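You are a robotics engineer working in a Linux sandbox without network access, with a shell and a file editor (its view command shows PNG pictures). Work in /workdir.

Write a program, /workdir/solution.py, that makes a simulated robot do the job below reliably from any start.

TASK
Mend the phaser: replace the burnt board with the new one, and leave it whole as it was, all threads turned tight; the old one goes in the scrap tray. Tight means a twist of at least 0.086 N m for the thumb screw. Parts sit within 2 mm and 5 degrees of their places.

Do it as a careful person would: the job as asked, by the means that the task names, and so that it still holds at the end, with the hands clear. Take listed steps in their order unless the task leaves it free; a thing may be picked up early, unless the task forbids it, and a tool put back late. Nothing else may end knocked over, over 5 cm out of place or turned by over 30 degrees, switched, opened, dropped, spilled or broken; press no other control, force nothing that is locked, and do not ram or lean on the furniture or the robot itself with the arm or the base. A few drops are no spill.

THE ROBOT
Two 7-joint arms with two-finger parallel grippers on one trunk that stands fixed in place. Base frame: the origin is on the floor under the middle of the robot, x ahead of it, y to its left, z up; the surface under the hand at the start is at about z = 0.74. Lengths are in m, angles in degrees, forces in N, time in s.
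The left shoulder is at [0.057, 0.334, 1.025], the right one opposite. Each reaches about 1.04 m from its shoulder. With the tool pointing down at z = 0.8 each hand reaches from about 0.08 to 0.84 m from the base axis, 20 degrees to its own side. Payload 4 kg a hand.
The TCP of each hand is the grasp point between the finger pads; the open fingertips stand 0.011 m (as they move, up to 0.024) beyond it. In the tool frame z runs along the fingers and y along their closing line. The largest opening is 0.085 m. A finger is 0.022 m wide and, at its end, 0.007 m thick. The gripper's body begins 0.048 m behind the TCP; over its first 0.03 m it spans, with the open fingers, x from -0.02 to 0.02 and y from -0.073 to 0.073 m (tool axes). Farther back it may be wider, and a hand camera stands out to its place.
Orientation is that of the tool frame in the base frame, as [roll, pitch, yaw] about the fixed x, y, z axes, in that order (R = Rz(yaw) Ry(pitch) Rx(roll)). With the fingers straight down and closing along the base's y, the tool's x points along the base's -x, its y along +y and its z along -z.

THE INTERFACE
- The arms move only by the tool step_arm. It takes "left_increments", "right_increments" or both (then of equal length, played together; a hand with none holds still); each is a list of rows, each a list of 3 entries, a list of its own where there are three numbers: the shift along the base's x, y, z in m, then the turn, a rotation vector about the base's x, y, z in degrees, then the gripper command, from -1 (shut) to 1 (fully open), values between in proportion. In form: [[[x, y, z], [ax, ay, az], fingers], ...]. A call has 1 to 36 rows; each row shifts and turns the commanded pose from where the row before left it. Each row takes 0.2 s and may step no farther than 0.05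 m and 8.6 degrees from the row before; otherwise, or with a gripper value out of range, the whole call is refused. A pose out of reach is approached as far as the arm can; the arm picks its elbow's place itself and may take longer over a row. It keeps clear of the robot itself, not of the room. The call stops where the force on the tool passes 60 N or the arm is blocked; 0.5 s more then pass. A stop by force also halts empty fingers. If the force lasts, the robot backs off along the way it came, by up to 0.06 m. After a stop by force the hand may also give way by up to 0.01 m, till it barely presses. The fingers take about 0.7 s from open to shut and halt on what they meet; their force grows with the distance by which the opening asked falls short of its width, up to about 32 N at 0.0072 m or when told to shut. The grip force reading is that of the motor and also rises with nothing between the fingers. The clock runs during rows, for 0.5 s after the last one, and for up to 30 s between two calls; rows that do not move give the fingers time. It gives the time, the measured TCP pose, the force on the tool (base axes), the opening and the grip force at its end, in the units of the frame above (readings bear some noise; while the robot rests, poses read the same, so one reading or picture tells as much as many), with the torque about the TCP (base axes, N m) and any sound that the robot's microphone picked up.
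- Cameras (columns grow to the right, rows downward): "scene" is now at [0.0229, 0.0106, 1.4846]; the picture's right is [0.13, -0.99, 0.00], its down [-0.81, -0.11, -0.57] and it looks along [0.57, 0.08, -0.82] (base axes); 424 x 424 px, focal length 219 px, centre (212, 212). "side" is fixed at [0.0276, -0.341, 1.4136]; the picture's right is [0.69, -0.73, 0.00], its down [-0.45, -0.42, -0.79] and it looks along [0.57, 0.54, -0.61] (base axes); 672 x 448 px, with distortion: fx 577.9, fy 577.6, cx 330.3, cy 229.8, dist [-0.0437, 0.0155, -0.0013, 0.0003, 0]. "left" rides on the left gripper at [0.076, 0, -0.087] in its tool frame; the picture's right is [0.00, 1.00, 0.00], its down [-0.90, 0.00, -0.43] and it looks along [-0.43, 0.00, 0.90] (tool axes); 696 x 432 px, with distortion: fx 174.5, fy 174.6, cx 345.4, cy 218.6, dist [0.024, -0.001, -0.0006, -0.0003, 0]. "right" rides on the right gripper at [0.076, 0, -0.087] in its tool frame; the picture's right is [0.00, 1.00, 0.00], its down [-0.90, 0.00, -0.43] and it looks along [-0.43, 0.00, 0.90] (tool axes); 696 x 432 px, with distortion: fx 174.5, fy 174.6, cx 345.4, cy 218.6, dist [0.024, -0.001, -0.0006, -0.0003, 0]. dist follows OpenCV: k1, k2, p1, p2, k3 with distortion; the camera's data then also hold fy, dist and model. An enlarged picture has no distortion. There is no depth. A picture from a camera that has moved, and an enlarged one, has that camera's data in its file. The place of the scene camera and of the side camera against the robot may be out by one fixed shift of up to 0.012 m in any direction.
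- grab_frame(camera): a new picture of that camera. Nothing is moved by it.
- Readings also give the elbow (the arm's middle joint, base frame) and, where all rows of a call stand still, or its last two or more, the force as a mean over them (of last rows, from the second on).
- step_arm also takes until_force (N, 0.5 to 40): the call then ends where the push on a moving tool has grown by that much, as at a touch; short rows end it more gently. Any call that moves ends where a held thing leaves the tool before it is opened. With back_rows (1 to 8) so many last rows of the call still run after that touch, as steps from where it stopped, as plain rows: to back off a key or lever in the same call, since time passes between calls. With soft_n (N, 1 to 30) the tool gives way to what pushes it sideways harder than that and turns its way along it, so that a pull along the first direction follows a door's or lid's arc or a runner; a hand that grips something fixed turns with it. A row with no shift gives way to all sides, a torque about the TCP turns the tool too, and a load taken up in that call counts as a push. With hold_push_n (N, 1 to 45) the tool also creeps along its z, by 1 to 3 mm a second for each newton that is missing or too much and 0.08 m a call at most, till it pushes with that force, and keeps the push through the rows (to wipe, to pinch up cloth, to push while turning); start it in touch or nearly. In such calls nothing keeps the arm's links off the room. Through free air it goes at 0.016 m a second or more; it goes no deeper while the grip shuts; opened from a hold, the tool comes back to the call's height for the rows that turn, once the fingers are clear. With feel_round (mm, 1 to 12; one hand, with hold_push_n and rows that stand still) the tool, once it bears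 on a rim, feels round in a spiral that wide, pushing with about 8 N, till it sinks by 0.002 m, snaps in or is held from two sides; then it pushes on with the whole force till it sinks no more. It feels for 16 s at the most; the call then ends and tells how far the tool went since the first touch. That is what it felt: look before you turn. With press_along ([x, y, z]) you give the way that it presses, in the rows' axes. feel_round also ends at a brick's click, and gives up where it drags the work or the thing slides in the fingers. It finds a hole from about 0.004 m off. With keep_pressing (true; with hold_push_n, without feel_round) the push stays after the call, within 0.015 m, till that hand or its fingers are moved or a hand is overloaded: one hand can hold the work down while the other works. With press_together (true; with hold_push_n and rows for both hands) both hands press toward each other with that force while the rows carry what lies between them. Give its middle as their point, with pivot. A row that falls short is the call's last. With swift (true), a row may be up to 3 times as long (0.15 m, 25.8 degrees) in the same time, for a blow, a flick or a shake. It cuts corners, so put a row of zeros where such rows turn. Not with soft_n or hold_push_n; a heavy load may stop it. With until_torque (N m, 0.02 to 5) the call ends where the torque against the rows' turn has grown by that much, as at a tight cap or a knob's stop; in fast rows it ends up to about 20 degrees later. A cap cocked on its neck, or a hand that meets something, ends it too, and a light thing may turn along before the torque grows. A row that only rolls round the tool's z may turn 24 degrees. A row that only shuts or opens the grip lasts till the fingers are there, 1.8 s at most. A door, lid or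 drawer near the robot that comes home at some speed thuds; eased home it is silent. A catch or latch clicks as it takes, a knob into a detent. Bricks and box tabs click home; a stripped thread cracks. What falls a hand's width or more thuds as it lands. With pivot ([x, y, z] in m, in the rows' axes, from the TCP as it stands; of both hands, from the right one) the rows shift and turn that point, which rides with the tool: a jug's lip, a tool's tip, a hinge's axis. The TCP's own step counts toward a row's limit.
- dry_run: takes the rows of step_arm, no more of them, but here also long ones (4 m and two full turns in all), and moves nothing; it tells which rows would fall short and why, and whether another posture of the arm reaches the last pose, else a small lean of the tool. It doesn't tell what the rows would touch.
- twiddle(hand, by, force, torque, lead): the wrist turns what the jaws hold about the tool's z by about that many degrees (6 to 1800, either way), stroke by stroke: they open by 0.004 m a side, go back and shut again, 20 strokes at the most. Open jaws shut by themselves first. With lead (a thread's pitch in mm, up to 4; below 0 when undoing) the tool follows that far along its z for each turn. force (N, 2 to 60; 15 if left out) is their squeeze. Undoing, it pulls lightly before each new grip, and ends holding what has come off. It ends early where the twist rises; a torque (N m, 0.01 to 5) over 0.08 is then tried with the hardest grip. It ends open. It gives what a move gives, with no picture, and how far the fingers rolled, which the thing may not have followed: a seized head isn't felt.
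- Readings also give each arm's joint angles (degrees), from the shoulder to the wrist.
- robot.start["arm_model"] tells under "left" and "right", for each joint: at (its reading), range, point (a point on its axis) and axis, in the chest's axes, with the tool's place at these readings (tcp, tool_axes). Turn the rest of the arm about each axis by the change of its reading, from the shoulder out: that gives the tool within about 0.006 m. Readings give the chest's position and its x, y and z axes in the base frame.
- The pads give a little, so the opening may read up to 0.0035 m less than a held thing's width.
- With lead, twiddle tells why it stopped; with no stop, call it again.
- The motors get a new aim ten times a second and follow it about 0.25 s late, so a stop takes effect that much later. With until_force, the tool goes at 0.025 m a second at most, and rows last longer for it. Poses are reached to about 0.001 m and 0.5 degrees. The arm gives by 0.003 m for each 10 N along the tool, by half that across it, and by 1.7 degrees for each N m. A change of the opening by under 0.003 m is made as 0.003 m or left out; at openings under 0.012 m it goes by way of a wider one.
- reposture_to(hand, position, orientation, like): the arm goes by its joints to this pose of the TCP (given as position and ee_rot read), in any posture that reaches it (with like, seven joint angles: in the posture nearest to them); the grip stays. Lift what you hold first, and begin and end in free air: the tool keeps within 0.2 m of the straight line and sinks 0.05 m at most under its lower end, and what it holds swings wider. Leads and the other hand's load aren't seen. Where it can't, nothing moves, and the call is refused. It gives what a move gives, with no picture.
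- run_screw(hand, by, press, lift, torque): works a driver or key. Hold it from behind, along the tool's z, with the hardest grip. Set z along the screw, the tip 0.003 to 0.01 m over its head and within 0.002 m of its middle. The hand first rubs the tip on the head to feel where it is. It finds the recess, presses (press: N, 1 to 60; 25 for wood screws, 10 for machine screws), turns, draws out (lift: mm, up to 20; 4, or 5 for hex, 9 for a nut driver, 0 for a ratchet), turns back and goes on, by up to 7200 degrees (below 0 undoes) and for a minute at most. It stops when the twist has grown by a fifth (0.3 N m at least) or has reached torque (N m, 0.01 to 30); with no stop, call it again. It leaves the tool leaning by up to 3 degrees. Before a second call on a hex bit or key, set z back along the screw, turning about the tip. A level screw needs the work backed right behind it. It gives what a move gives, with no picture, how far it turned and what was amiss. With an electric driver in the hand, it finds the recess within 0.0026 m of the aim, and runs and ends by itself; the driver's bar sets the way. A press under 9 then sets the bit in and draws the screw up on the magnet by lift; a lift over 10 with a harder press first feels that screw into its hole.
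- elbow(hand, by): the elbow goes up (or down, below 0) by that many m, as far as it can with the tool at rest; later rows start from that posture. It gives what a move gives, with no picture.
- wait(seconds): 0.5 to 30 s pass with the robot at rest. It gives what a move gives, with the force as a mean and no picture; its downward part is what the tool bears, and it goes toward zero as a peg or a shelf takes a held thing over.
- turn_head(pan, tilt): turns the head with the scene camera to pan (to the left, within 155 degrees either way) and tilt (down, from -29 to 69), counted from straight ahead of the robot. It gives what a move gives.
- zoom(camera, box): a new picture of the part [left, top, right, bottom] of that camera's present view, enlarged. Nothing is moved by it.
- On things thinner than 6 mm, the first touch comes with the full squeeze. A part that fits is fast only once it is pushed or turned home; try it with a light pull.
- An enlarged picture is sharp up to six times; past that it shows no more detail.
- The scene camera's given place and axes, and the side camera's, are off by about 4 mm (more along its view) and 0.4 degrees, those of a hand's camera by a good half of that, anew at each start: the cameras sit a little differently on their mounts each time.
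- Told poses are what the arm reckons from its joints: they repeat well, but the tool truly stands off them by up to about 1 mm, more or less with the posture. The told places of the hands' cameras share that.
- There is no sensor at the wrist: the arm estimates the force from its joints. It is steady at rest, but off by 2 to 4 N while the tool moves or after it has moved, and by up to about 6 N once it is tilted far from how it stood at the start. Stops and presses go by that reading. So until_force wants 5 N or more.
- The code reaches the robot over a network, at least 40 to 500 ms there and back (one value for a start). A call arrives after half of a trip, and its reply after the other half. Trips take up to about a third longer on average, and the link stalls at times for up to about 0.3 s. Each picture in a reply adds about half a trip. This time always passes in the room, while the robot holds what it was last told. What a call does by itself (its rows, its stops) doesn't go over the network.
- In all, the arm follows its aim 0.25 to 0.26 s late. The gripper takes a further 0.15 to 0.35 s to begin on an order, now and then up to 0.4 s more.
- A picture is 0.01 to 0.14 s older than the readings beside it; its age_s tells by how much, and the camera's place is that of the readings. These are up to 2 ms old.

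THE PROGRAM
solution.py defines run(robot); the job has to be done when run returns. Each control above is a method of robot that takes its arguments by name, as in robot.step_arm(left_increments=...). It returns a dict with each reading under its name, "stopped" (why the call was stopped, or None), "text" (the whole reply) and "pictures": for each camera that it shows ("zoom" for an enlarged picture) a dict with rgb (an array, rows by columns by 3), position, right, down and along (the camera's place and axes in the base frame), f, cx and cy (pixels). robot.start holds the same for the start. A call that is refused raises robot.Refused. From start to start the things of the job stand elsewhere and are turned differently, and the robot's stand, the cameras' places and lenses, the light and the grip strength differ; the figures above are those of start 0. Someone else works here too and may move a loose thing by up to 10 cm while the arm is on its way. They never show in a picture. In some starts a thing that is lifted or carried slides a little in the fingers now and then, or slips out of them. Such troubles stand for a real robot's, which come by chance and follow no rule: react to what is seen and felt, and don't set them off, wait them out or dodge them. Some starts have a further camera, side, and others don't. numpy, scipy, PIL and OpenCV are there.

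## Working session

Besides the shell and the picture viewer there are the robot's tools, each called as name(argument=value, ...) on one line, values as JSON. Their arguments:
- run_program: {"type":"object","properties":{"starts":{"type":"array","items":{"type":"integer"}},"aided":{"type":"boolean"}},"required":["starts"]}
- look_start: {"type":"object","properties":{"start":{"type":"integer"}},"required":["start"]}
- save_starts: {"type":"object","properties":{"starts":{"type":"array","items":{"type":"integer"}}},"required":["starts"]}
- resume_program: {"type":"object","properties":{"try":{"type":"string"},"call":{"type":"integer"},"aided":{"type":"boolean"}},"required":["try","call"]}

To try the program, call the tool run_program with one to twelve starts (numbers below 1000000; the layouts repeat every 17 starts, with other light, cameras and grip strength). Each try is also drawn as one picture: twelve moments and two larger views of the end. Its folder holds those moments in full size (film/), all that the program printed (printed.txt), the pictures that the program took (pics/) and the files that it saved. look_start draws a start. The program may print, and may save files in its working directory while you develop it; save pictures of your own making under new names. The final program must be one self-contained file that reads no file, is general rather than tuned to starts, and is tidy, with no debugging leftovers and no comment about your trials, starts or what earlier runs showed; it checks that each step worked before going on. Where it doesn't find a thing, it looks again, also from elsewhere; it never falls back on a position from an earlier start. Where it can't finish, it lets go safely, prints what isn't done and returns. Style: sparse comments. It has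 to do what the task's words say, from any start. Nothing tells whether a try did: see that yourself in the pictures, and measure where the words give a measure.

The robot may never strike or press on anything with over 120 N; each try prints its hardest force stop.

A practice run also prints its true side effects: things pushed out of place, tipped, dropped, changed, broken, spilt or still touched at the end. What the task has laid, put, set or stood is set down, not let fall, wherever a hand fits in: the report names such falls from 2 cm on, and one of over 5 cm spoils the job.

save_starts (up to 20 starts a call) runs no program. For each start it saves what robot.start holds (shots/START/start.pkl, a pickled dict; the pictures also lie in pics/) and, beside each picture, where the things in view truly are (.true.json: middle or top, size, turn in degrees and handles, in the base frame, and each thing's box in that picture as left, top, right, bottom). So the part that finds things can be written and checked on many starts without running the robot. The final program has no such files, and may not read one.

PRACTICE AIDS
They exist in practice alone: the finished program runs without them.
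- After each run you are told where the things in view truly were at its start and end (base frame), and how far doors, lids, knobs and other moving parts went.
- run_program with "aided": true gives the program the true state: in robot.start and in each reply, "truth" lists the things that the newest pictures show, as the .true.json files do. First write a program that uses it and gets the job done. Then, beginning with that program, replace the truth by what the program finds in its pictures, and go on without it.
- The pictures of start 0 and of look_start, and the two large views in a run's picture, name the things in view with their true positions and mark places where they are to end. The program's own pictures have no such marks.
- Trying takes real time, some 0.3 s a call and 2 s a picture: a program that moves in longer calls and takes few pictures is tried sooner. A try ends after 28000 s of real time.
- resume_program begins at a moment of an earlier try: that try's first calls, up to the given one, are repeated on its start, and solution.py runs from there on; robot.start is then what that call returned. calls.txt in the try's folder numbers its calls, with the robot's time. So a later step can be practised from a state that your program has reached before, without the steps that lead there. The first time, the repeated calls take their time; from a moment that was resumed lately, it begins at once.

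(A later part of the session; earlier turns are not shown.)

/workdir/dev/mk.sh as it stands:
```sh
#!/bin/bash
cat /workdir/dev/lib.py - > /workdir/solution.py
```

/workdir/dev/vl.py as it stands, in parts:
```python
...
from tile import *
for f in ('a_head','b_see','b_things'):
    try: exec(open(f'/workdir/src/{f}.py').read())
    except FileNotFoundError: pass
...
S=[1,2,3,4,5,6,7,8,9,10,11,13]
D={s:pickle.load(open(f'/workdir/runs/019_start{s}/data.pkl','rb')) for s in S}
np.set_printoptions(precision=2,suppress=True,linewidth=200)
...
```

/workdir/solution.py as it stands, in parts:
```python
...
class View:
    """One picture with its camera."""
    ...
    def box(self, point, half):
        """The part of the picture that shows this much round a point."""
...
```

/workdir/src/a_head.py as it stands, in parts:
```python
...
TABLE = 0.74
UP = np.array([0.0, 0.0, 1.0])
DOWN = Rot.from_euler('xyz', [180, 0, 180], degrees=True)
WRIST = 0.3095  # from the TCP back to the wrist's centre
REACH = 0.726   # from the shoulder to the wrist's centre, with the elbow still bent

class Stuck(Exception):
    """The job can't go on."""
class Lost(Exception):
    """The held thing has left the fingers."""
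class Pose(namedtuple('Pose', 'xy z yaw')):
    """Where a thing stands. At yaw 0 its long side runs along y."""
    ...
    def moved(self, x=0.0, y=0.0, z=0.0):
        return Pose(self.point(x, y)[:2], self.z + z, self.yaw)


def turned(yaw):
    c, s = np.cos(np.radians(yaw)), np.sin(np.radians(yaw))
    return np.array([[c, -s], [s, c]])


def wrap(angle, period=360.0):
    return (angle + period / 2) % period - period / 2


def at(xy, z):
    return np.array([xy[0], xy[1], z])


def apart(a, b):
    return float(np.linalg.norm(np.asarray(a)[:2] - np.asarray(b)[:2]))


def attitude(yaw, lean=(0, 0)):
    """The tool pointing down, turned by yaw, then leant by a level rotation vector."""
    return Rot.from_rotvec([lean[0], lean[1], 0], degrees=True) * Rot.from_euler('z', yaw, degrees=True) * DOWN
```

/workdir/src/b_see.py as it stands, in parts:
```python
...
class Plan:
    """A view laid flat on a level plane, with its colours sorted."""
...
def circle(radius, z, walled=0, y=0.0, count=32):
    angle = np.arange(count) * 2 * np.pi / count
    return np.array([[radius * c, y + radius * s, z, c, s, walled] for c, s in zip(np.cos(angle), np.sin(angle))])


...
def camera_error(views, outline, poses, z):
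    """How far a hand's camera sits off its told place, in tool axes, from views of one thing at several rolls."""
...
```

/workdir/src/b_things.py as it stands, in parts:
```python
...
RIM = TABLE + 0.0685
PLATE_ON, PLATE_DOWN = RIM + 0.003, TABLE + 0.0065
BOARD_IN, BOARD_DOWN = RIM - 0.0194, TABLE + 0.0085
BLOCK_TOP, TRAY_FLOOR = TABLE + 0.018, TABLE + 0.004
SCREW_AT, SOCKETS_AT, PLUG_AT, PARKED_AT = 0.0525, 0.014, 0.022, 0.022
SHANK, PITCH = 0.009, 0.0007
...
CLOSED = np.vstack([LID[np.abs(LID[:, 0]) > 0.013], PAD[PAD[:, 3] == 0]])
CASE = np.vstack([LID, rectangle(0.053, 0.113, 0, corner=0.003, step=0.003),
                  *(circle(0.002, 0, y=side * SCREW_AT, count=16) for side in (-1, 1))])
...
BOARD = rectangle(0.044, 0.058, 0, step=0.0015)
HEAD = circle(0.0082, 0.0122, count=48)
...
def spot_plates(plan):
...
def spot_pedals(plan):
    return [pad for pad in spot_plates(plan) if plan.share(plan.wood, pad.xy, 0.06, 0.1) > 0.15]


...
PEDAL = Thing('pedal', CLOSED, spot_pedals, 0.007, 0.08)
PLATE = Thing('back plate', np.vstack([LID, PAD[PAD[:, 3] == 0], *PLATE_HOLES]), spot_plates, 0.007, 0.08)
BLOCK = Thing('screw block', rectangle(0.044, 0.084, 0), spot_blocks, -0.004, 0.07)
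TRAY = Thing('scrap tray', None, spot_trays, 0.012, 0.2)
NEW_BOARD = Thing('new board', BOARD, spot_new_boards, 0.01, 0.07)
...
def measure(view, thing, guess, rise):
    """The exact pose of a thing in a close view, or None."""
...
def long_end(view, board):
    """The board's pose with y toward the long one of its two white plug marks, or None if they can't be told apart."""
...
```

View /workdir/m.png

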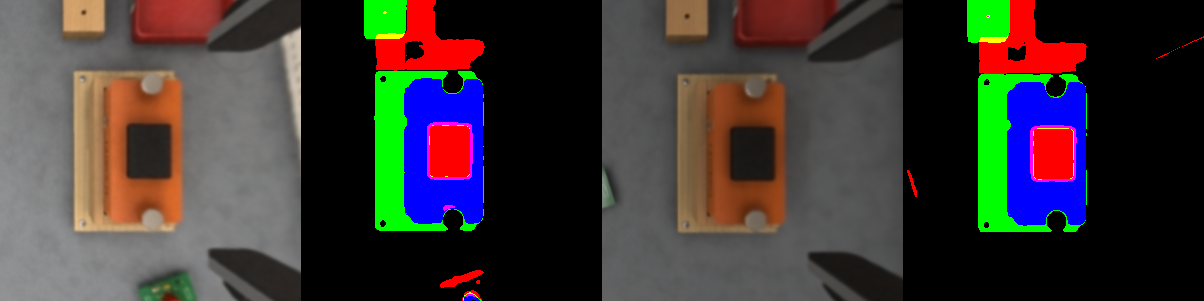

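```bash
cd /workdir && python - <<'E'
s=open('src/b_things.py').read()
s=s.replace('''    return [pad for pad in spot_plates(plan) if plan.share(plan.wood, pad.xy, 0.06, 0.1) > 0.15]
''','''    """Plates with the wooden jig round them rather than the white of a card."""
    return [pad for pad in spot_plates(plan) if plan.share(plan.wood, pad.xy, 0.04, 0.08) > 0.12
            and plan.share(~plan.wood & (plan.light > np.percentile(plan.light[plan.orange], 90)), pad.xy, 0.07, 0.1) < 0.4]
''')
open('src/b_things.py','w').write(s)
s=open('src/a_head.py').read()
s=s.replace('''WRIST = 0.3095  # from the TCP back to the wrist's centre
''','''TIP = 0.024     # from the TCP out to the fingertips
WRIST = 0.3335  # from the fingertips back to the wrist's centre
''')
open('src/a_head.py','w').write(s)
E
cat > src/c_hand.py <<'E'


class Hand:
    """One arm. Its positions are those of the point between the fingertips."""

    def __init__(self, robot, side):
        self.robot, self.side = robot, side
        self.sign = 1 if side == 'left' else -1
        self.shoulder = np.array([0.06, 0.335 * self.sign, 1.025])
        self.camera_shift = np.zeros(3)
        self.held = None
        self.read(robot.wait(seconds=0.5))
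        self.opening = self.width
        self.sync()
        self.wide = View(robot.grab_frame(camera=side)['pictures'][side])
        self.mount = self.rot.inv().apply(self.wide.position - self.pos), self.rot.inv().apply(self.wide.axes)

    def read(self, reply):
        self.reply = reply
        self.rot = Rot.from_euler('xyz', reply[self.side + '_ee_rot'], degrees=True)
        self.pos = reply[self.side + '_position'] + TIP * self.rot.apply(UP)
        self.width = reply[self.side + '_width']
        return reply

    def sync(self):
        """Take the measured pose for the commanded one."""
        self.aim, self.aim_rot = self.pos.copy(), self.rot
        tilt = np.cross(-UP, self.rot.apply(UP))[:2]
        self.lean = tilt * np.degrees(np.arcsin(min(np.linalg.norm(tilt), 1))) / max(np.linalg.norm(tilt), 1e-9)
        upright = Rot.from_rotvec([*-self.lean, 0], degrees=True) * self.rot * DOWN.inv()
        about = self.sign * (140 - self.reply[self.side + '_joint angles'][6])
        self.yaw = about + wrap(upright.as_rotvec(degrees=True)[2] - about)

    def yaw_for(self, yaw, period=360.0):
        """The smallest equivalent of a yaw that the wrist can roll to, or None."""
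        options = [y for y in wrap(yaw, period) + period * np.arange(-2, 3) if -15 <= y * self.sign <= 280]
        return min(options, key=abs, default=None)

    def reaches(self, point, lean=(0, 0)):
        return np.linalg.norm(point - WRIST * attitude(0, lean).apply(UP) - self.shoulder) <= REACH

    def lean_for(self, point, axis=None):
        """The least lean, about a given level axis or the best one, that brings a point within reach."""
        away = (point - self.shoulder)[:2]
        best = np.array([away[1], -away[0]]) / np.linalg.norm(away)
        axis = best if axis is None else axis * np.copysign(1, axis @ best)
        return next((angle * axis for angle in np.arange(0, 45, 0.25) if self.reaches(point, angle * axis)), 45 * axis)

    def row(self, point=None, rot=None):
        """The row that takes the commanded pose there."""
        point, rot = self.aim if point is None else point, self.aim_rot if rot is None else rot
        turn = np.round((rot * self.aim_rot.inv()).as_rotvec(degrees=True), 1)
        rot = Rot.from_rotvec(turn, degrees=True) * self.aim_rot
        swing = TIP * (rot.apply(UP) - self.aim_rot.apply(UP))
        shift = np.round(point - self.aim - swing, 4)
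        self.aim, self.aim_rot = self.aim + shift + swing, rot
        return [shift.tolist(), turn.tolist(), float(np.clip(self.opening / 0.0425 - 1, -1, 1))]

    def rows(self, point=None, yaw=None, lean=None, step=0.03, turn=8.0):
        start, yaw0, lean0 = self.aim.copy(), self.yaw, self.lean
        point = start if point is None else np.asarray(point, float)
        self.yaw = yaw0 if yaw is None else yaw
        self.lean = lean0 if lean is None else np.asarray(lean, float)
        angle = abs(self.yaw - yaw0) + np.linalg.norm(self.lean - lean0)
        count = max(1, int(np.ceil(max(np.linalg.norm(point - start) / step, angle / turn))))
        return [self.row(start + t * (point - start), attitude(yaw0 + t * (self.yaw - yaw0), lean0 + t * (self.lean - lean0)))
                for t in np.arange(1, count + 1) / count]

    def roll_rows(self, yaw, rise=0.0):
        """Quick rows that only roll about the tool's z."""
        count = max(1, int(np.ceil(abs(yaw - self.yaw) / 23.5)))
        turn, self.yaw = Rot.from_euler('z', (self.yaw - yaw) / count, degrees=True), yaw
        return [self.row(point, self.aim_rot * turn) for point in np.linspace(self.aim, self.aim + rise * UP, count + 1)[1:]]

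    def grip_row(self, opening):
        self.opening = opening
        return [self.row()]

    def play(self, rows, **options):
        """Run rows; tells whether they were stopped."""
        for first in range(0, len(rows), 36):
            stopped = self.read(self.robot.step_arm(**{self.side + '_increments': rows[first:first + 36]}, **options))['stopped']
            if stopped or 'hold_push_n' in options:
                self.sync()
            if self.held and (self.width < 0.008 or 'left the tool' in (stopped or '')):
                self.held = None
                raise Lost()
            if stopped:
                return True
        return False

    def go(self, rows):
        if self.play(rows + [self.row()]):
            raise Stuck(f'the {self.side} arm was stopped ({self.reply["stopped"]})')

    def move(self, point=None, yaw=None, lean=None, step=0.03):
        self.go(self.rows(point, yaw, lean, step))

    def roll(self, yaw):
        if abs(yaw - self.yaw) > 1:
            self.go(self.roll_rows(yaw))

    def grip(self, opening):
        if opening > 0:
            self.held = None
        self.play(self.grip_row(opening))

    def settle(self, point):
        """Go to a point and trim off what the arm misses it by."""
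        self.move(point, step=0.01)
        for _ in range(3):
            if apart(self.pos, point) < 0.0003:
                break
            self.aim[:2] += 0.7 * (self.pos - self.aim)[:2]
            self.move(point)

    def touch(self, z, force=6, step=0.002):
        """Go down to a height; tells whether something was met first."""
        return self.play(self.rows(at(self.aim, z), step=step), until_force=force)

    def twiddle(self, **options):
        self.read(self.robot.twiddle(hand=self.side, **options))
        self.sync()
        return self.reply['stopped'] or ''

    def hold(self, pose):
        """Note where a gripped thing sits in the fingers."""
        self.held = self.rot.inv().apply(pose.point() - self.pos), pose.yaw - self.yaw

    def carried(self):
        point = self.pos + self.rot.apply(self.held[0])
        return Pose(point[:2], point[2], self.yaw + self.held[1])

    def grip_for(self, pose):
        """The fingertips' place, yaw and lean that bring the held thing to a pose, as level as it is now."""
        yaw = self.yaw_for(pose.yaw - self.held[1])
        yaw = self.yaw + wrap(pose.yaw - self.held[1] - self.yaw) if yaw is None else yaw
        lean = turned(yaw - self.yaw) @ self.lean
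        return pose.point() - attitude(yaw, lean).apply(self.held[0]), yaw, lean

    def look(self, point=None, half=None):
        """A picture from the hand's camera, enlarged round a point if one is given."""
        if point is None:
            picture = self.robot.grab_frame(camera=self.side)['pictures'][self.side]
        else:
            self.wide.position, self.wide.axes = self.pos + self.rot.apply(self.mount[0]), self.rot.apply(self.mount[1])
            picture = self.robot.zoom(camera=self.side, box=self.wide.box(point, half))['pictures']['zoom']
        return View(picture, self.rot.apply(self.camera_shift), (self.pos - TIP * self.rot.apply(UP), self.rot, self.width))
E
cat > src/d_job.py <<'E'


# grip: the fingertips' height over the thing's own; hang: how far it reaches below that height
Grasp = namedtuple('Grasp', 'opening width grip hang radius')
BY_HEAD = Grasp(0.027, 0.0165, 0.002, SHANK, 0.01)
BY_PAD = Grasp(0.06, 0.044, 0.002, 0.0065, 0.066)
BY_CAP = Grasp(0.028, 0.018, 0.0035, 0.0085, 0.037)
STROKE = 270.0
TORQUE = 0.15


class Job:
    def __init__(self, robot):
        self.robot = robot
        self.right, self.left = self.hands = Hand(robot, 'right'), Hand(robot, 'left')
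        self.pedal = None
        self.seen = {}

    # Moving about

    def park(self, hand):
        home = np.array([0.36, 0.36 * hand.sign, 1.03])
        if np.linalg.norm(hand.aim - home) > 0.01:
            if hand.aim[2] < RIM + 0.04:
                hand.move(at(hand.aim, RIM + 0.04))
            hand.roll(0)
            hand.move(home, 0, (0, 0), step=0.045)

    def travel(self, hand, goal, yaw=None, lean=None, hang=0.0, radius=0.05):
        """Cross the table low, rising only over the pedal, and stop above a goal."""
        self.park(self.left if hand is self.right else self.right)
        start, yaw0, lean0 = hand.aim.copy(), hand.yaw, hand.lean
        yaw, lean = yaw0 if yaw is None else yaw, lean0 if lean is None else np.asarray(lean, float)
        pace = 0.02 if hand.held else 0.035
        count = int(np.ceil(max(np.linalg.norm(goal - start) / pace, (abs(yaw - yaw0) + np.linalg.norm(lean - lean0)) / 8, 1)))
        t = np.linspace(0, 1, count + 1)[:, None]
        path = start + t * (goal - start)
        local = np.abs((path[:, :2] - self.pedal.xy) @ turned(self.pedal.yaw)) - [0.05, 0.08]
        floor = hang + np.where(np.linalg.norm(np.maximum(local, 0), axis=1) < radius, RIM + 0.022, TABLE + 0.04)
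        gaps = np.linalg.norm(path[:, None, :2] - path[None, :, :2], axis=-1)
        path[:, 2] = np.maximum(path[:, 2], (floor - np.maximum(gaps - pace, 0)).max(1))
        rows = hand.rows(path[0], step=0.01) if path[0, 2] > start[2] + 0.001 else []
        for point, share in zip(path[1:], t[1:, 0]):
            rows += hand.rows(point, yaw0 + share * (yaw - yaw0), lean0 + share * (lean - lean0), step=0.045, turn=8.4)
        hand.go(rows)

    def hover(self, hand, point, yaw=0.0):
        if abs(yaw - hand.yaw) > 40:
            hand.move(at(hand.aim, max(hand.aim[2], TABLE + 0.06)))
            hand.roll(yaw)
        self.travel(hand, point, yaw, hand.lean_for(point))

    def nearer(self, *points):
        """The hand that reaches all of these points with the least lean."""
        return min(self.hands, key=lambda hand: max(np.linalg.norm(hand.lean_for(point)) for point in points))

    # Looking

    def overview(self, point=(0.55, 0.0), half=0.42):
        """An enlarged picture from the head, with both arms out of its way."""
        for hand in self.hands:
            self.park(hand)
        self.robot.turn_head(pan=float(np.degrees(np.arctan2(point[1], point[0]))), tilt=50)
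        wide = View(self.robot.grab_frame(camera='scene')['pictures']['scene'])
        return View(self.robot.zoom(camera='scene', box=wide.box(at(point, TABLE), half))['pictures']['zoom'])

    def find(self, thing, guess, within=0.45):
        """Search from the head, then with it turned, then from the hands."""
        def views():
            yield self.overview()
            yield self.overview(guess.xy, 0.25)
            for side in (1, -1):
                yield self.overview((0.55, 0.25 * side), 0.3)
            for hand in self.hands:
                hand.move([0.45, 0.12 * hand.sign, 1.03])
                yield hand.look(at(guess.xy, TABLE), 0.4)
                self.park(hand)

        for view in views():
            pose = spot(view, thing, guess, within)
            if pose and (self.pedal is None or pose.xy[0] < self.pedal.xy[0] + 0.19):
                self.seen[thing.name] = pose
                return pose
        raise Stuck(f"the {thing.name} can't be found")

    def locate(self, hand, thing, guess=None):
        """Hover over a thing and measure it, following it if it has been moved."""
        guess = guess or self.seen[thing.name]
        for attempt in range(6):
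            aside = turned(120 * attempt) @ [-0.025, 0] * (attempt > 1)
            self.hover(hand, at(guess.xy + aside, guess.z + 0.07))
            view = hand.look(guess.point(), thing.half)
            pose = measure(view, thing, guess, 0.003)
            if pose and thing is NEW_BOARD:
                pose = long_end(view, pose)
            if pose and apart(pose.xy, guess.xy) < 0.02:
                self.seen[thing.name] = pose
                return pose
            guess = pose or spot(hand.look(), thing, guess, 0.14) or self.find(thing, guess)
        raise Stuck(f"the {thing.name} can't be made out")

    def calibrate(self, hand):
        """Learn where the hand's camera really sits by seeing the pedal from opposite sides."""
        for attempt in range(3):
            hand.grip(0.085)
            self.hover(hand, at(self.pedal.xy, PLATE_ON + 0.075 + 0.01 * attempt))
            views, poses = [], []
            for yaw in (0, hand.sign * (180 - 30 * attempt)):
                hand.roll(yaw)
                views.append(hand.look(at(self.pedal.xy, PLATE_ON), 0.085))
                poses.append(measure(views[-1], PEDAL, self.pedal._replace(z=PLATE_ON), 0.008))
            hand.roll(0)
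            if all(poses):
                hand.camera_shift += camera_error(views, CLOSED, poses, PLATE_ON)
                self.pedal = self.locate(hand, PEDAL, self.pedal._replace(z=PLATE_ON))._replace(z=RIM)
                return
        raise Stuck("the pedal can't be made out")

    def see_case(self, hand, over=None):
        """Measure the open pedal from above."""
        for attempt in range(3):
            self.hover(hand, self.pedal.point(0.012 * attempt, SOCKETS_AT / 2, 0.07))
            view = hand.look(self.pedal.point(), 0.08)
            pose, share = fit(view, CASE, self.pedal, 0.004, 3, 0.002)
            if share > 0.5:
                self.pedal = pose
                return view
        raise Stuck("the open pedal can't be made out")

    def free_spot(self, hands, radius):
        """The bare piece of table nearest to the pedal that these hands reach."""
        plan = Plan(self.overview(), self.pedal.xy, 0.45, TABLE, 0.004)
        distance = np.linalg.norm(plan.grid[..., :2] - self.pedal.xy, axis=-1)
        before = plan.grid[..., 0] < self.pedal.xy[0]
        colour = np.dstack([plan.warm / 0.09, plan.yellow / 0.09, plan.light / 0.45])
        table = np.median(colour[plan.seen & before & (distance > 0.1) & (distance < 0.2)], axis=0)
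        bare = plan.seen & (np.abs(colour - table).max(-1) < 1) & (np.abs(plan.light - cv2.medianBlur(plan.light, 5)) < 0.15)
        room = cv2.distanceTransform(np.pad(bare, 1).astype(np.uint8), cv2.DIST_L2, 5)[1:-1, 1:-1] * plan.cell
        fits = before & (room > radius + 0.025)
        for point in plan.grid[fits][np.argsort(distance[fits])]:
            if point[0] > 0.3 and all(hand.reaches(point + 0.1 * UP) for hand in hands):
                return point[:2]
        raise Stuck('there is no free place on the table')

    # Handling

    def pick(self, hand, pose, grasp, outline, yaw, lean):
        """Grip a thing that has just been measured; tells whether it is held."""
        grip = pose.point(z=grasp.grip)
        hand.grip(grasp.opening)
        hand.roll(yaw)
        hand.move(grip + 0.022 * UP, yaw, lean)
        if not hand.touch(grip[2], 8, 0.004):
            there, share = fit(hand.look(pose.point(), 0.05), outline, pose, 0.003, 3 * (outline is not HEAD))
            if share > 0.3:
                hand.settle(grip)
                hand.grip(0)
                if abs(hand.width - grasp.width) < 0.003:
                    hand.hold(pose)
                    return True
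                hand.grip(grasp.opening)
        hand.move(grip + 0.03 * UP)
        return False

    def carry(self, hand, grasp, pose, above):
        goal, yaw, lean = hand.grip_for(pose)
        self.travel(hand, goal + above * UP, yaw, lean, grasp.grip + grasp.hang, grasp.radius)
        if hand.aim[2] > goal[2] + above + 0.002:
            hand.move(goal + above * UP, step=0.01)

    def check_grip(self, hand, outline, rise):
        """See where the held thing sits now; tells whether it could be seen."""
        expected = hand.carried()
        view = hand.look(expected.point(), 0.05 if len(outline) < 150 else 0.075)
        pose, share = fit(view, outline, expected, 0.004, 6 * (outline is not HEAD), rise)
        if share > 0.4:
            hand.hold(pose)
        return share > 0.4

    def insert(self, hand, pose, depth, push, slack):
        """Lower the held part into its seat, feeling round if it catches; tells whether it got there."""
        goal, yaw, lean = hand.grip_for(pose)
        hand.move(goal + (depth + 0.004) * UP, yaw, lean, step=0.01)
        hand.settle(goal + (depth + 0.002) * UP)
        hand.touch(goal[2] - 0.002 - 0.0003 * push, push)
        if hand.pos[2] > goal[2] + slack:
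            hand.play([hand.row()] * 3, hold_push_n=max(push, 8), feel_round=3)
        return hand.pos[2] < goal[2] + slack

    def release(self, hand, grasp):
        hand.grip(grasp.opening)
        hand.move(hand.aim + 0.025 * UP)

    def set_down(self, hand, grasp, pose):
        """Carry the held thing to a place and let go of it where it stands."""
        self.carry(hand, grasp, pose, 0.012)
        hand.touch(hand.grip_for(pose)[0][2] - 0.008)
        standing = hand.carried()._replace(z=pose.z)
        self.release(hand, grasp)
        return standing

    def patiently(self, step, *arguments):
        """Repeat a step, which looks afresh each time, until it reports success."""
        for _ in range(6):
            try:
                if step(*arguments):
                    return
            except Lost:
                for hand in self.hands:
                    if hand.opening == 0:
                        hand.grip(0.04)
        raise Stuck('it failed time and again')

    # The screws

    def screw_hand(self, side):
        return self.nearer(self.pedal.point(0, side * SCREW_AT, 0.025))

    def see_head(self, hand, guess, lean):
        """Measure a standing screw from just above it, or give None."""
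        hand.grip(BY_HEAD.opening)
        hand.roll(0)
        self.travel(hand, guess.point(z=0.036), 0, lean)
        pose, share = fit(hand.look(guess.point(z=0.012), 0.04), HEAD, guess, 0.003, 0)
        return pose if share > 0.4 else None

    def strokes(self, hand, count, way):
        """Spin a loose screw, clockwise from above if way is 1, following its thread."""
        ends = sorted((0, hand.sign * STROKE), reverse=way > 0)
        for _ in range(count):
            rows = hand.grip_row(BY_HEAD.opening) + hand.roll_rows(ends[0]) + [hand.row()] + hand.grip_row(0)
            hand.go(rows + hand.roll_rows(ends[1], -way * PITCH * STROKE / 360))

    def undo_screw(self, side):
        hand, seat = self.screw_hand(side), self.pedal.moved(0, side * SCREW_AT)._replace(z=PLATE_ON)
        lean = hand.lean_for(seat.point(z=0.02))
        screw = self.see_head(hand, seat, lean)
        if not screw or not self.pick(hand, screw, BY_HEAD, HEAD, 0, lean):
            return False
        hand.held = None
        self.strokes(hand, 7, -1)
        for _ in range(4):
            if 'come off' in hand.twiddle(by=-720, lead=-PITCH * 1000):
                hand.opening = 0
                hand.hold(Pose(hand.pos[:2], hand.pos[2] - BY_HEAD.grip, 0))
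                return True
        raise Stuck("a thumb screw doesn't come out")

    def park_screw(self, side):
        hand = self.screw_hand(side)
        hand.move(hand.aim + 0.012 * UP, step=0.004)
        hand.roll(0)
        hand.hold(hand.carried()._replace(yaw=0))
        for _ in range(4):
            block = self.seen[BLOCK.name]
            self.carry(hand, BY_HEAD, block.moved(0, side * PARKED_AT)._replace(yaw=0), 0.045)
            found = measure(hand.look(block.point(), BLOCK.half), BLOCK, block, 0)
            self.seen[BLOCK.name] = found or spot(hand.look(), BLOCK, block, 0.14) or block
            if found and apart(found.xy, block.xy) < 0.02:
                self.check_grip(hand, HEAD, 0)
                if self.insert(hand, found.moved(0, side * PARKED_AT)._replace(yaw=0), SHANK, 6, 0.003):
                    self.release(hand, BY_HEAD)
                    return True
        raise Stuck("a thumb screw doesn't go into the block")

    def start_screw(self, side):
        hand = self.screw_hand(side)
        lean = hand.lean_for(self.pedal.point(0, side * SCREW_AT, 0.023))
        block = self.locate(hand, BLOCK)
        screw = self.see_head(hand, block.moved(0, side * PARKED_AT)._replace(z=BLOCK_TOP, yaw=0), lean)
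        if not screw or not self.pick(hand, screw, BY_HEAD, HEAD, 0, lean):
            return False
        seat = self.pedal.moved(0, side * SCREW_AT)._replace(z=PLATE_ON, yaw=0)
        self.carry(hand, BY_HEAD, seat, 0.03)
        hole, share = fit(hand.look(seat.point(z=0.015), 0.04), circle(0.00255, 0), seat, 0.003, 0)
        self.check_grip(hand, HEAD, 0)
        if share > 0.5 and self.insert(hand, hole.moved(z=0.0045), 0.0045, 6, 0.002):
            self.seen['hole'] = hole
            hand.held = None
            return True
        raise Stuck("a thumb screw doesn't go into its hole")

    def tighten_screw(self, side):
        hand, hole = self.screw_hand(side), self.seen['hole']
        lean = hand.lean_for(hole.point(z=0.02))
        hand.grip(BY_HEAD.opening)
        hand.move(lean=lean)
        hand.settle(hole.point(z=0.0045 + BY_HEAD.grip))
        self.strokes(hand, 6, 1)
        for _ in range(4):
            if 'torque asked' in hand.twiddle(by=900, lead=PITCH * 1000, torque=TORQUE):
                self.release(hand, BY_HEAD)
                return True
        raise Stuck("a thumb screw doesn't tighten")

    # The plate

    def plate_hand(self):
        return self.nearer(self.pedal.point(z=0.04))

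    def pick_plate(self):
        hand = self.plate_hand()
        hand.grip(0.085)
        plate = self.locate(hand, PLATE)
        lean = hand.lean_for(self.pedal.point(z=0.03), turned(self.pedal.yaw)[:, 1])
        yaw = hand.yaw_for(plate.yaw, 180)
        return self.pick(hand, plate, BY_PAD, PLATE.outline, yaw, turned(yaw - self.pedal.yaw) @ lean)

    def take_plate_off(self):
        hand = self.plate_hand()
        place = Pose(self.free_spot([hand], BY_PAD.radius), PLATE_DOWN, self.pedal.yaw)
        self.seen[PLATE.name] = self.pedal._replace(z=PLATE_ON)
        if not self.pick_plate():
            return False
        self.seen[PLATE.name] = self.set_down(hand, BY_PAD, place)
        return True

    def put_plate_on(self):
        hand = self.plate_hand()
        self.see_case(hand)
        if not self.pick_plate():
            return False
        seat = self.pedal.moved(z=0.003)
        self.carry(hand, BY_PAD, seat, 0.012)
        self.check_grip(hand, PLATE.outline, 0.002)
        seated = self.insert(hand, seat, 0.003, 6, 0.0007)
        self.release(hand, BY_PAD)
        self.seen[PLATE.name] = seat
        plate = self.locate(hand, PLATE)
        self.pedal = plate._replace(z=RIM)
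        return True

    # The boards

    def brace(self):
        """Press the pedal down with the left fingers on its rim, so that it stays in its jig."""
        hand, end = self.left, turned(self.pedal.yaw)[:, 1]
        yaw, lean = self.pedal.yaw + 90, -60 * turned(self.pedal.yaw)[:, 0]
        press = self.pedal.point(0, 0.047) + attitude(yaw, lean).apply([0.011, 0, 0.003])
        hand.opening = 0.049
        hand.move(press + at(0.08 * end, 0.07), yaw, lean, step=0.04)
        hand.move(press + 0.01 * UP, step=0.02)
        if not hand.touch(press[2] - 0.006):
            raise Stuck("the pedal's rim isn't felt")
        hand.move(hand.aim - 0.004 * UP)

    def unbrace(self):
        self.left.move(self.left.aim + 0.012 * UP)
        self.left.move(self.left.aim + at(0.08 * turned(self.pedal.yaw)[:, 1], 0.06))
        self.left.move([0.36, 0.36, 1.03], 0, (0, 0), step=0.045)

    def pull_burnt_board(self):
        hand = self.right
        hand.grip(0.085)
        view = self.see_case(hand)
        board, share = fit(view, BOARD, self.pedal.moved(0, SOCKETS_AT, BOARD_IN - RIM))
        if share < 0.4:
            return False
        lean = hand.lean_for(board.point(z=0.05), turned(board.yaw)[:, 1])
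        if not self.pick(hand, board, BY_CAP, BOARD, board.yaw, lean):
            return False
        self.brace()
        try:
            hand.move(hand.aim + 0.016 * UP, step=0.002)
        finally:
            self.unbrace()
        return True

    def scrap_burnt_board(self):
        hand = self.right
        for _ in range(4):
            tray = self.seen[TRAY.name]
            self.carry(hand, BY_CAP, tray._replace(z=TRAY_FLOOR + BY_CAP.hang), 0.04)
            found = spot(hand.look(), TRAY, tray, 0.14)
            self.seen[TRAY.name] = found or tray
            if found and apart(found.xy, tray.xy) < 0.015:
                self.set_down(hand, BY_CAP, found._replace(z=TRAY_FLOOR + BY_CAP.hang))
                return True
        raise Stuck("the scrap tray can't be made out")

    def board_grips(self, hand, board, seat):
        """The ways in which a hand can take the board from where it lies to a seat: cost, yaw and lean."""
        for flip in (0, 180):
            start, end = hand.yaw_for(board.yaw + flip), hand.yaw_for(seat.yaw + flip)
            for angle in sorted(np.arange(-12, 12.1, 0.5), key=abs) if None not in (start, end) else ():
                first, last = angle * turned(start)[:, 1], angle * turned(end)[:, 1]
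                if hand.reaches(board.point(z=0.05), first) and hand.reaches(seat.point(z=0.055), last):
                    yield abs(angle) + abs(start) / 400 + abs(end) / 200, start, first
                    break

    def fit_new_board(self):
        board, seat = self.seen[NEW_BOARD.name], self.pedal.moved(0, SOCKETS_AT, BOARD_IN - RIM)
        hand = self.nearer(board.point(z=0.05), seat.point(z=0.055))
        hand.grip(0.05)
        self.see_case(hand)
        board = self.locate(hand, NEW_BOARD)
        seat = self.pedal.moved(0, SOCKETS_AT, BOARD_IN - RIM)
        _, yaw, lean = min(self.board_grips(hand, board, seat), key=lambda way: way[0])
        if not self.pick(hand, board, BY_CAP, BOARD, yaw, lean):
            return False
        self.carry(hand, BY_CAP, seat, 0.035)
        self.check_grip(hand, BOARD, 0.002)
        seated = self.insert(hand, seat, 0.007, 22, 0.0012)
        self.release(hand, BY_CAP)
        view = self.see_case(hand)
        there, share = fit(view, BOARD, self.pedal.moved(0, SOCKETS_AT, BOARD_IN - RIM), 0.003, 3, 0.004)
        return True

    # The whole job

    def look_round(self):
        self.pedal = self.find(PEDAL, Pose(np.array([0.4, 0.0]), PLATE_ON, 0))._replace(z=RIM)
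        view = self.overview()
        for thing, z in ((BLOCK, BLOCK_TOP), (TRAY, TRAY_FLOOR), (NEW_BOARD, BOARD_DOWN)):
            guess = self.pedal._replace(z=z)
            self.seen[thing.name] = spot(view, thing, guess, 0.45) or self.find(thing, guess)
        for hand in (self.left, self.right):
            self.calibrate(hand)
        return True

    def steps(self):
        yield 'find the parts', self.look_round
        for side in (-1, 1):
            yield 'undo a screw', self.undo_screw, side
            yield 'park a screw', self.park_screw, side
        yield 'take the plate off', self.take_plate_off
        yield 'pull the burnt board', self.pull_burnt_board
        yield 'scrap the burnt board', self.scrap_burnt_board
        yield 'fit the new board', self.fit_new_board
        yield 'put the plate on', self.put_plate_on
        for side in (1, -1):
            yield 'start a screw', self.start_screw, side
            yield 'tighten a screw', self.tighten_screw, side


def run(robot):
    job = Job(robot)
    for name, step, *arguments in job.steps():
        job.patiently(step, *arguments)
    for hand in job.hands:
        job.park(hand)
E
cat > dev/trace.py <<'E'


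# ---- development tracing
import pickle, functools, traceback, sys
np.set_printoptions(precision=1, suppress=True, linewidth=250)
LOG = open('log.txt', 'w'); DEPTH = [0]; STATE = dict(clock=0, truth=[], n=0, calls=0); PICS = []
def say(*a):
    print('%5.0f #%d' % (STATE['clock'], STATE['calls']), ' ' * DEPTH[0], *a, file=LOG, flush=True)
def brief(x):
    if isinstance(x, Pose): return '<%.1f %.1f %.1f y%.1f>' % (*x.xy * 1000, x.z * 1000, x.yaw)
    if isinstance(x, Hand): return x.side[0].upper()
    if isinstance(x, Thing): return x.name
    if isinstance(x, View): return 'v%s' % getattr(x, 'n', '?')
    if isinstance(x, (Grasp, Job)): return ''
    if isinstance(x, np.ndarray): return '' if x.ndim > 1 else '[' + ' '.join('%.4f' % v for v in x) + ']'
    if isinstance(x, (tuple, list)): return '(' + ' '.join(brief(v) for v in x[:6]) + ')'
    if isinstance(x, float): return '%.4g' % x
    if callable(x): return getattr(x, '__name__', '')
    return str(x)
def tr():
    return '; '.join('%s %s y%.0f t%.0f' % (t['name'].split()[0], ' '.join('%.0f' % (c * 1000) for c in t['centre']), t['yaw'] + 90, t.get('tilt', 0)) for t in STATE['truth']
        if 'centre' in t and t['name'] in ('back plate', 'new board', 'burnt board', 'thumb screw', 'phaser pedal', 'screw block'))
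class Spy:
    def __init__(s, robot): s.r = robot; s.Refused = robot.Refused; s.start = robot.start
    def __getattr__(s, name):
        def call(**k):
            r = getattr(s.r, name)(**k); STATE['calls'] += 1
            STATE['clock'] = r.get('clock', STATE['clock'])
            if r.get('pictures') and 'truth' in r: STATE['truth'] = r['truth']['things'] if isinstance(r['truth'], dict) else r['truth']
            opts = {a: b for a, b in k.items() if 'increments' not in a}
            if name == 'twiddle' or (name == 'step_arm' and (opts or r.get('stopped') or r.get('heard'))):
                side = k.get('hand') or ('left' if 'left_increments' in k else 'right')
                std = ('clock', 'left_', 'right_', 'chest', 'head pan', 'right joints', 'left joints')
                extra = ' | '.join(l[:60] if 'changed by as much' in l else l[:330] for l in r['text'].split('\n') if not l.startswith(std))
                say('*', side[0], opts, np.array(r[side + '_position']) * 1000 - [0, 0, 24], r[side + '_ee_rot'], 'F', r[side + '_wrist_force'], 'w', r[side + '_width'], extra)
            return r
        return call
def traced(f, name, quiet=False):
    @functools.wraps(f)
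    def g(*a, **k):
        if not quiet: say(name, *[brief(x) for x in a])
        DEPTH[0] += 1
        try: r = f(*a, **k)
        except Lost: say('LOST in', name); raise
        finally: DEPTH[0] -= 1
        if quiet: say(name, *[brief(x) for x in a], '->', brief(r))
        elif r is not None: say('->', brief(r))
        return r
    return g
for _n, _f in list(vars(Job).items()):
    if callable(_f) and _n not in ('__init__', 'park', 'travel', 'hover', 'nearer', 'steps', 'screw_hand', 'plate_hand', 'board_grips', 'overview', 'patiently', 'release', 'carry'): setattr(Job, _n, traced(_f, _n))
_fit = fit
def fit(view, outline, pose, *a, **k):
    p, q = _fit(view, outline, pose, *a, **k)
    say('fit', brief(view), len(outline), brief(p), 'q%.2f' % q, 'from', brief(pose))
    if hasattr(view, 'n'): PICS[view.n]['fits'].append((outline, tuple(pose), tuple(p), q))
    return p, q
spot = traced(spot, 'spot', True); camera_error = traced(camera_error, 'camera_error', True)
def keep(v):
    v.n = len(PICS); cv2.imwrite('v%03d.png' % v.n, v.rgb[:, :, ::-1])
    PICS.append(dict(position=v.position, right=v.axes[0], down=v.axes[1], along=v.axes[2], f=v.focal[0], fy=v.focal[1], cx=v.centre[0], cy=v.centre[1], dist=v.dist,
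        tool=v.tool and (v.tool[0], v.tool[1].as_quat(), v.tool[2]), truth=STATE['truth'], fits=[]))
    if STATE['truth']: say('   T v%d' % v.n, tr())
    return v
_look, _over, _settle = Hand.look, Job.overview, Hand.settle
Hand.look = lambda s, *a, **k: keep(_look(s, *a, **k))
Job.overview = lambda s, *a, **k: keep(_over(s, *a, **k))
def settle(s, p):
    _settle(s, p); say('settled', (s.pos - p) * 1000, 'lean', s.lean, 'yaw %.1f' % s.yaw, 'J', [round(x) for x in s.reply[s.side + '_joint angles']])
Hand.settle = settle
SAVED = {}
def snapshot(job):
    return dict(job={k: v for k, v in vars(job).items() if k not in ('robot', 'hands', 'left', 'right')},
        hands=[{k: v for k, v in vars(h).items() if k not in ('robot', 'wide', 'reply')} for h in job.hands])
def plain(x):
    if isinstance(x, Pose): return ('Pose', [x.xy.tolist(), float(x.z), float(x.yaw)])
    if isinstance(x, Rot): return ('Rot', x.as_quat().tolist())
    if isinstance(x, np.ndarray): return ('arr', x.tolist())
    if isinstance(x, dict): return ('dict', [(k, plain(v)) for k, v in x.items()])
    if isinstance(x, (tuple, list)): return (type(x).__name__ if type(x) in (tuple, list) else 'tuple', [plain(v) for v in x])
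    if isinstance(x, (np.floating, np.integer, np.bool_)): return ('raw', x.item())
    return ('raw', x if x is None or isinstance(x, (int, float, str, bool)) else None)
def unplain(p):
    k, v = p
    return {'Pose': lambda: Pose(np.array(v[0]), v[1], v[2]), 'Rot': lambda: Rot.from_quat(v), 'arr': lambda: np.array(v), 'dict': lambda: {a: unplain(b) for a, b in v},
        'tuple': lambda: tuple(map(unplain, v)), 'list': lambda: list(map(unplain, v)), 'raw': lambda: v}[k]()
_steps = Job.steps
RESUME = None; STOP = None
def steps(job):
    if RESUME:
        st = unplain(RESUME['state']); vars(job).update(st['job']); STATE['calls'] += RESUME['calls']
        for h, d in zip(job.hands, st['hands']): vars(h).update(d)
    for i, s in enumerate(_steps(job)):
        if RESUME and i < RESUME['step']: continue
        if STOP is not None and i >= STOP: return
        SAVED[i] = dict(step=i, calls=STATE['calls'], state=plain(snapshot(job)))
        say('=== STEP', i, s[0]); yield s
Job.steps = steps
_run = run
def run(robot):
    try: _run(Spy(robot)); print('ran through at %.0f s' % STATE['clock'])
    except Exception as e:
        say(traceback.format_exc()); print('EXC', repr(e)[:200])
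    finally:
        pickle.dump(PICS, open('pics.pkl', 'wb')); pickle.dump(SAVED, open('saved.pkl', 'wb'))
E
cat > dev/build.py <<'E'
# build.py [final] | [resume RUN STEP] [stop N] [extra FILE]
import sys,pickle,glob
a=sys.argv[1:]; s=''.join(open(f'/workdir/src/{f}.py').read() for f in ('a_head','b_see','b_things','c_hand','d_job'))
if 'final' not in a:
    s+=open('/workdir/dev/trace.py').read()
    if 'resume' in a:
        i=a.index('resume'); d=glob.glob('/workdir/runs/'+a[i+1]+'*')[0]; r=pickle.load(open(d+'/saved.pkl','rb'))[int(a[i+2])]
        s+='RESUME = %r\n'%r; print('resume',d.split('/')[-1],'call',r['calls'])
    if 'stop' in a: s+='STOP = %s\n'%a[a.index('stop')+1]
    if 'extra' in a: s+=open(a[a.index('extra')+1]).read()
open('/workdir/solution.py','w').write(s); compile(s,'solution.py','exec')
E
python dev/t1.py 2>&1 | grep -v -i warn | cut -c1-50; python dev/build.py
```

```text
1 -13.3   0.4 y   0 n1 | -13.4   1.4 y   0 n1 | -1
2  -8.5  -9.4 y   0 n1 |  -9.0  -9.4 y   0 n1 |  -
3  -7.0  -3.1 y   0 n1 |  -6.2  -0.5 y   0 n2 |  -
4 -15.8  -8.7 y   0 n1 | -15.7  -8.1 y   0 n1 | -1
5 -11.8  12.5 y   0 n1 | -11.4  13.2 y   0 n1 | -1
6 -11.8   3.8 y   0 n1 | -12.0   5.0 y   0 n1 | -1
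7   5.6  -4.5 y   0 n1 |   7.0  -4.4 y   0 n3 |   
8  -1.8  -4.3 y   0 n1 |   0.1  -3.1 y   0 n3 |  -
9  13.2  -0.5 y   0 n1 |  12.4  -0.5 y   0 n1 |  1
10  -0.3   2.8 y   0 n1 |  -1.4   5.6 y   0 n1 |  
11  -1.4   3.8 y   0 n1 |  -0.3   4.5 y   0 n1 |  
13  -1.9  -2.3 y   0 n1 |  -4.2  -2.2 y   0 n1 |  
1  -1.4   0.7 y   0 |  -1.1   0.6 y  -0 |   2.0  -
2  -1.9   1.4 y   0 |  -1.8   1.3 y   0 |   1.5   
3   1.1   0.7 y   0 |   2.8   1.5 y  -0 |  -2.9  -
4  -2.1   1.1 y   0 |  -1.6   1.1 y   0 |   3.3  -
5  -1.4  -1.0 y   0 |  -2.5  -1.0 y   0 |   3.0   
6   0.4  -0.5 y   0 |   0.5  -0.5 y   0 |  -0.6  -
7  -0.1   2.7 y   0 |   1.2   2.7 y  -0 |  -0.7  -
8   0.0   1.6 y   0 |  -0.8   1.4 y   0 |  -1.1  -
9   2.2   2.2 y   0 |   1.8   2.0 y   0 |  -3.1  -
10  -1.6  -0.4 y   0 |  -0.3  -1.2 y  -0 |   0.4  
11  -1.1   1.7 y   0 |  -0.7   1.6 y   0 |   1.8  
13  -1.3  -0.1 y   0 |   1.7   0.0 y   0 |  -1.4  
```

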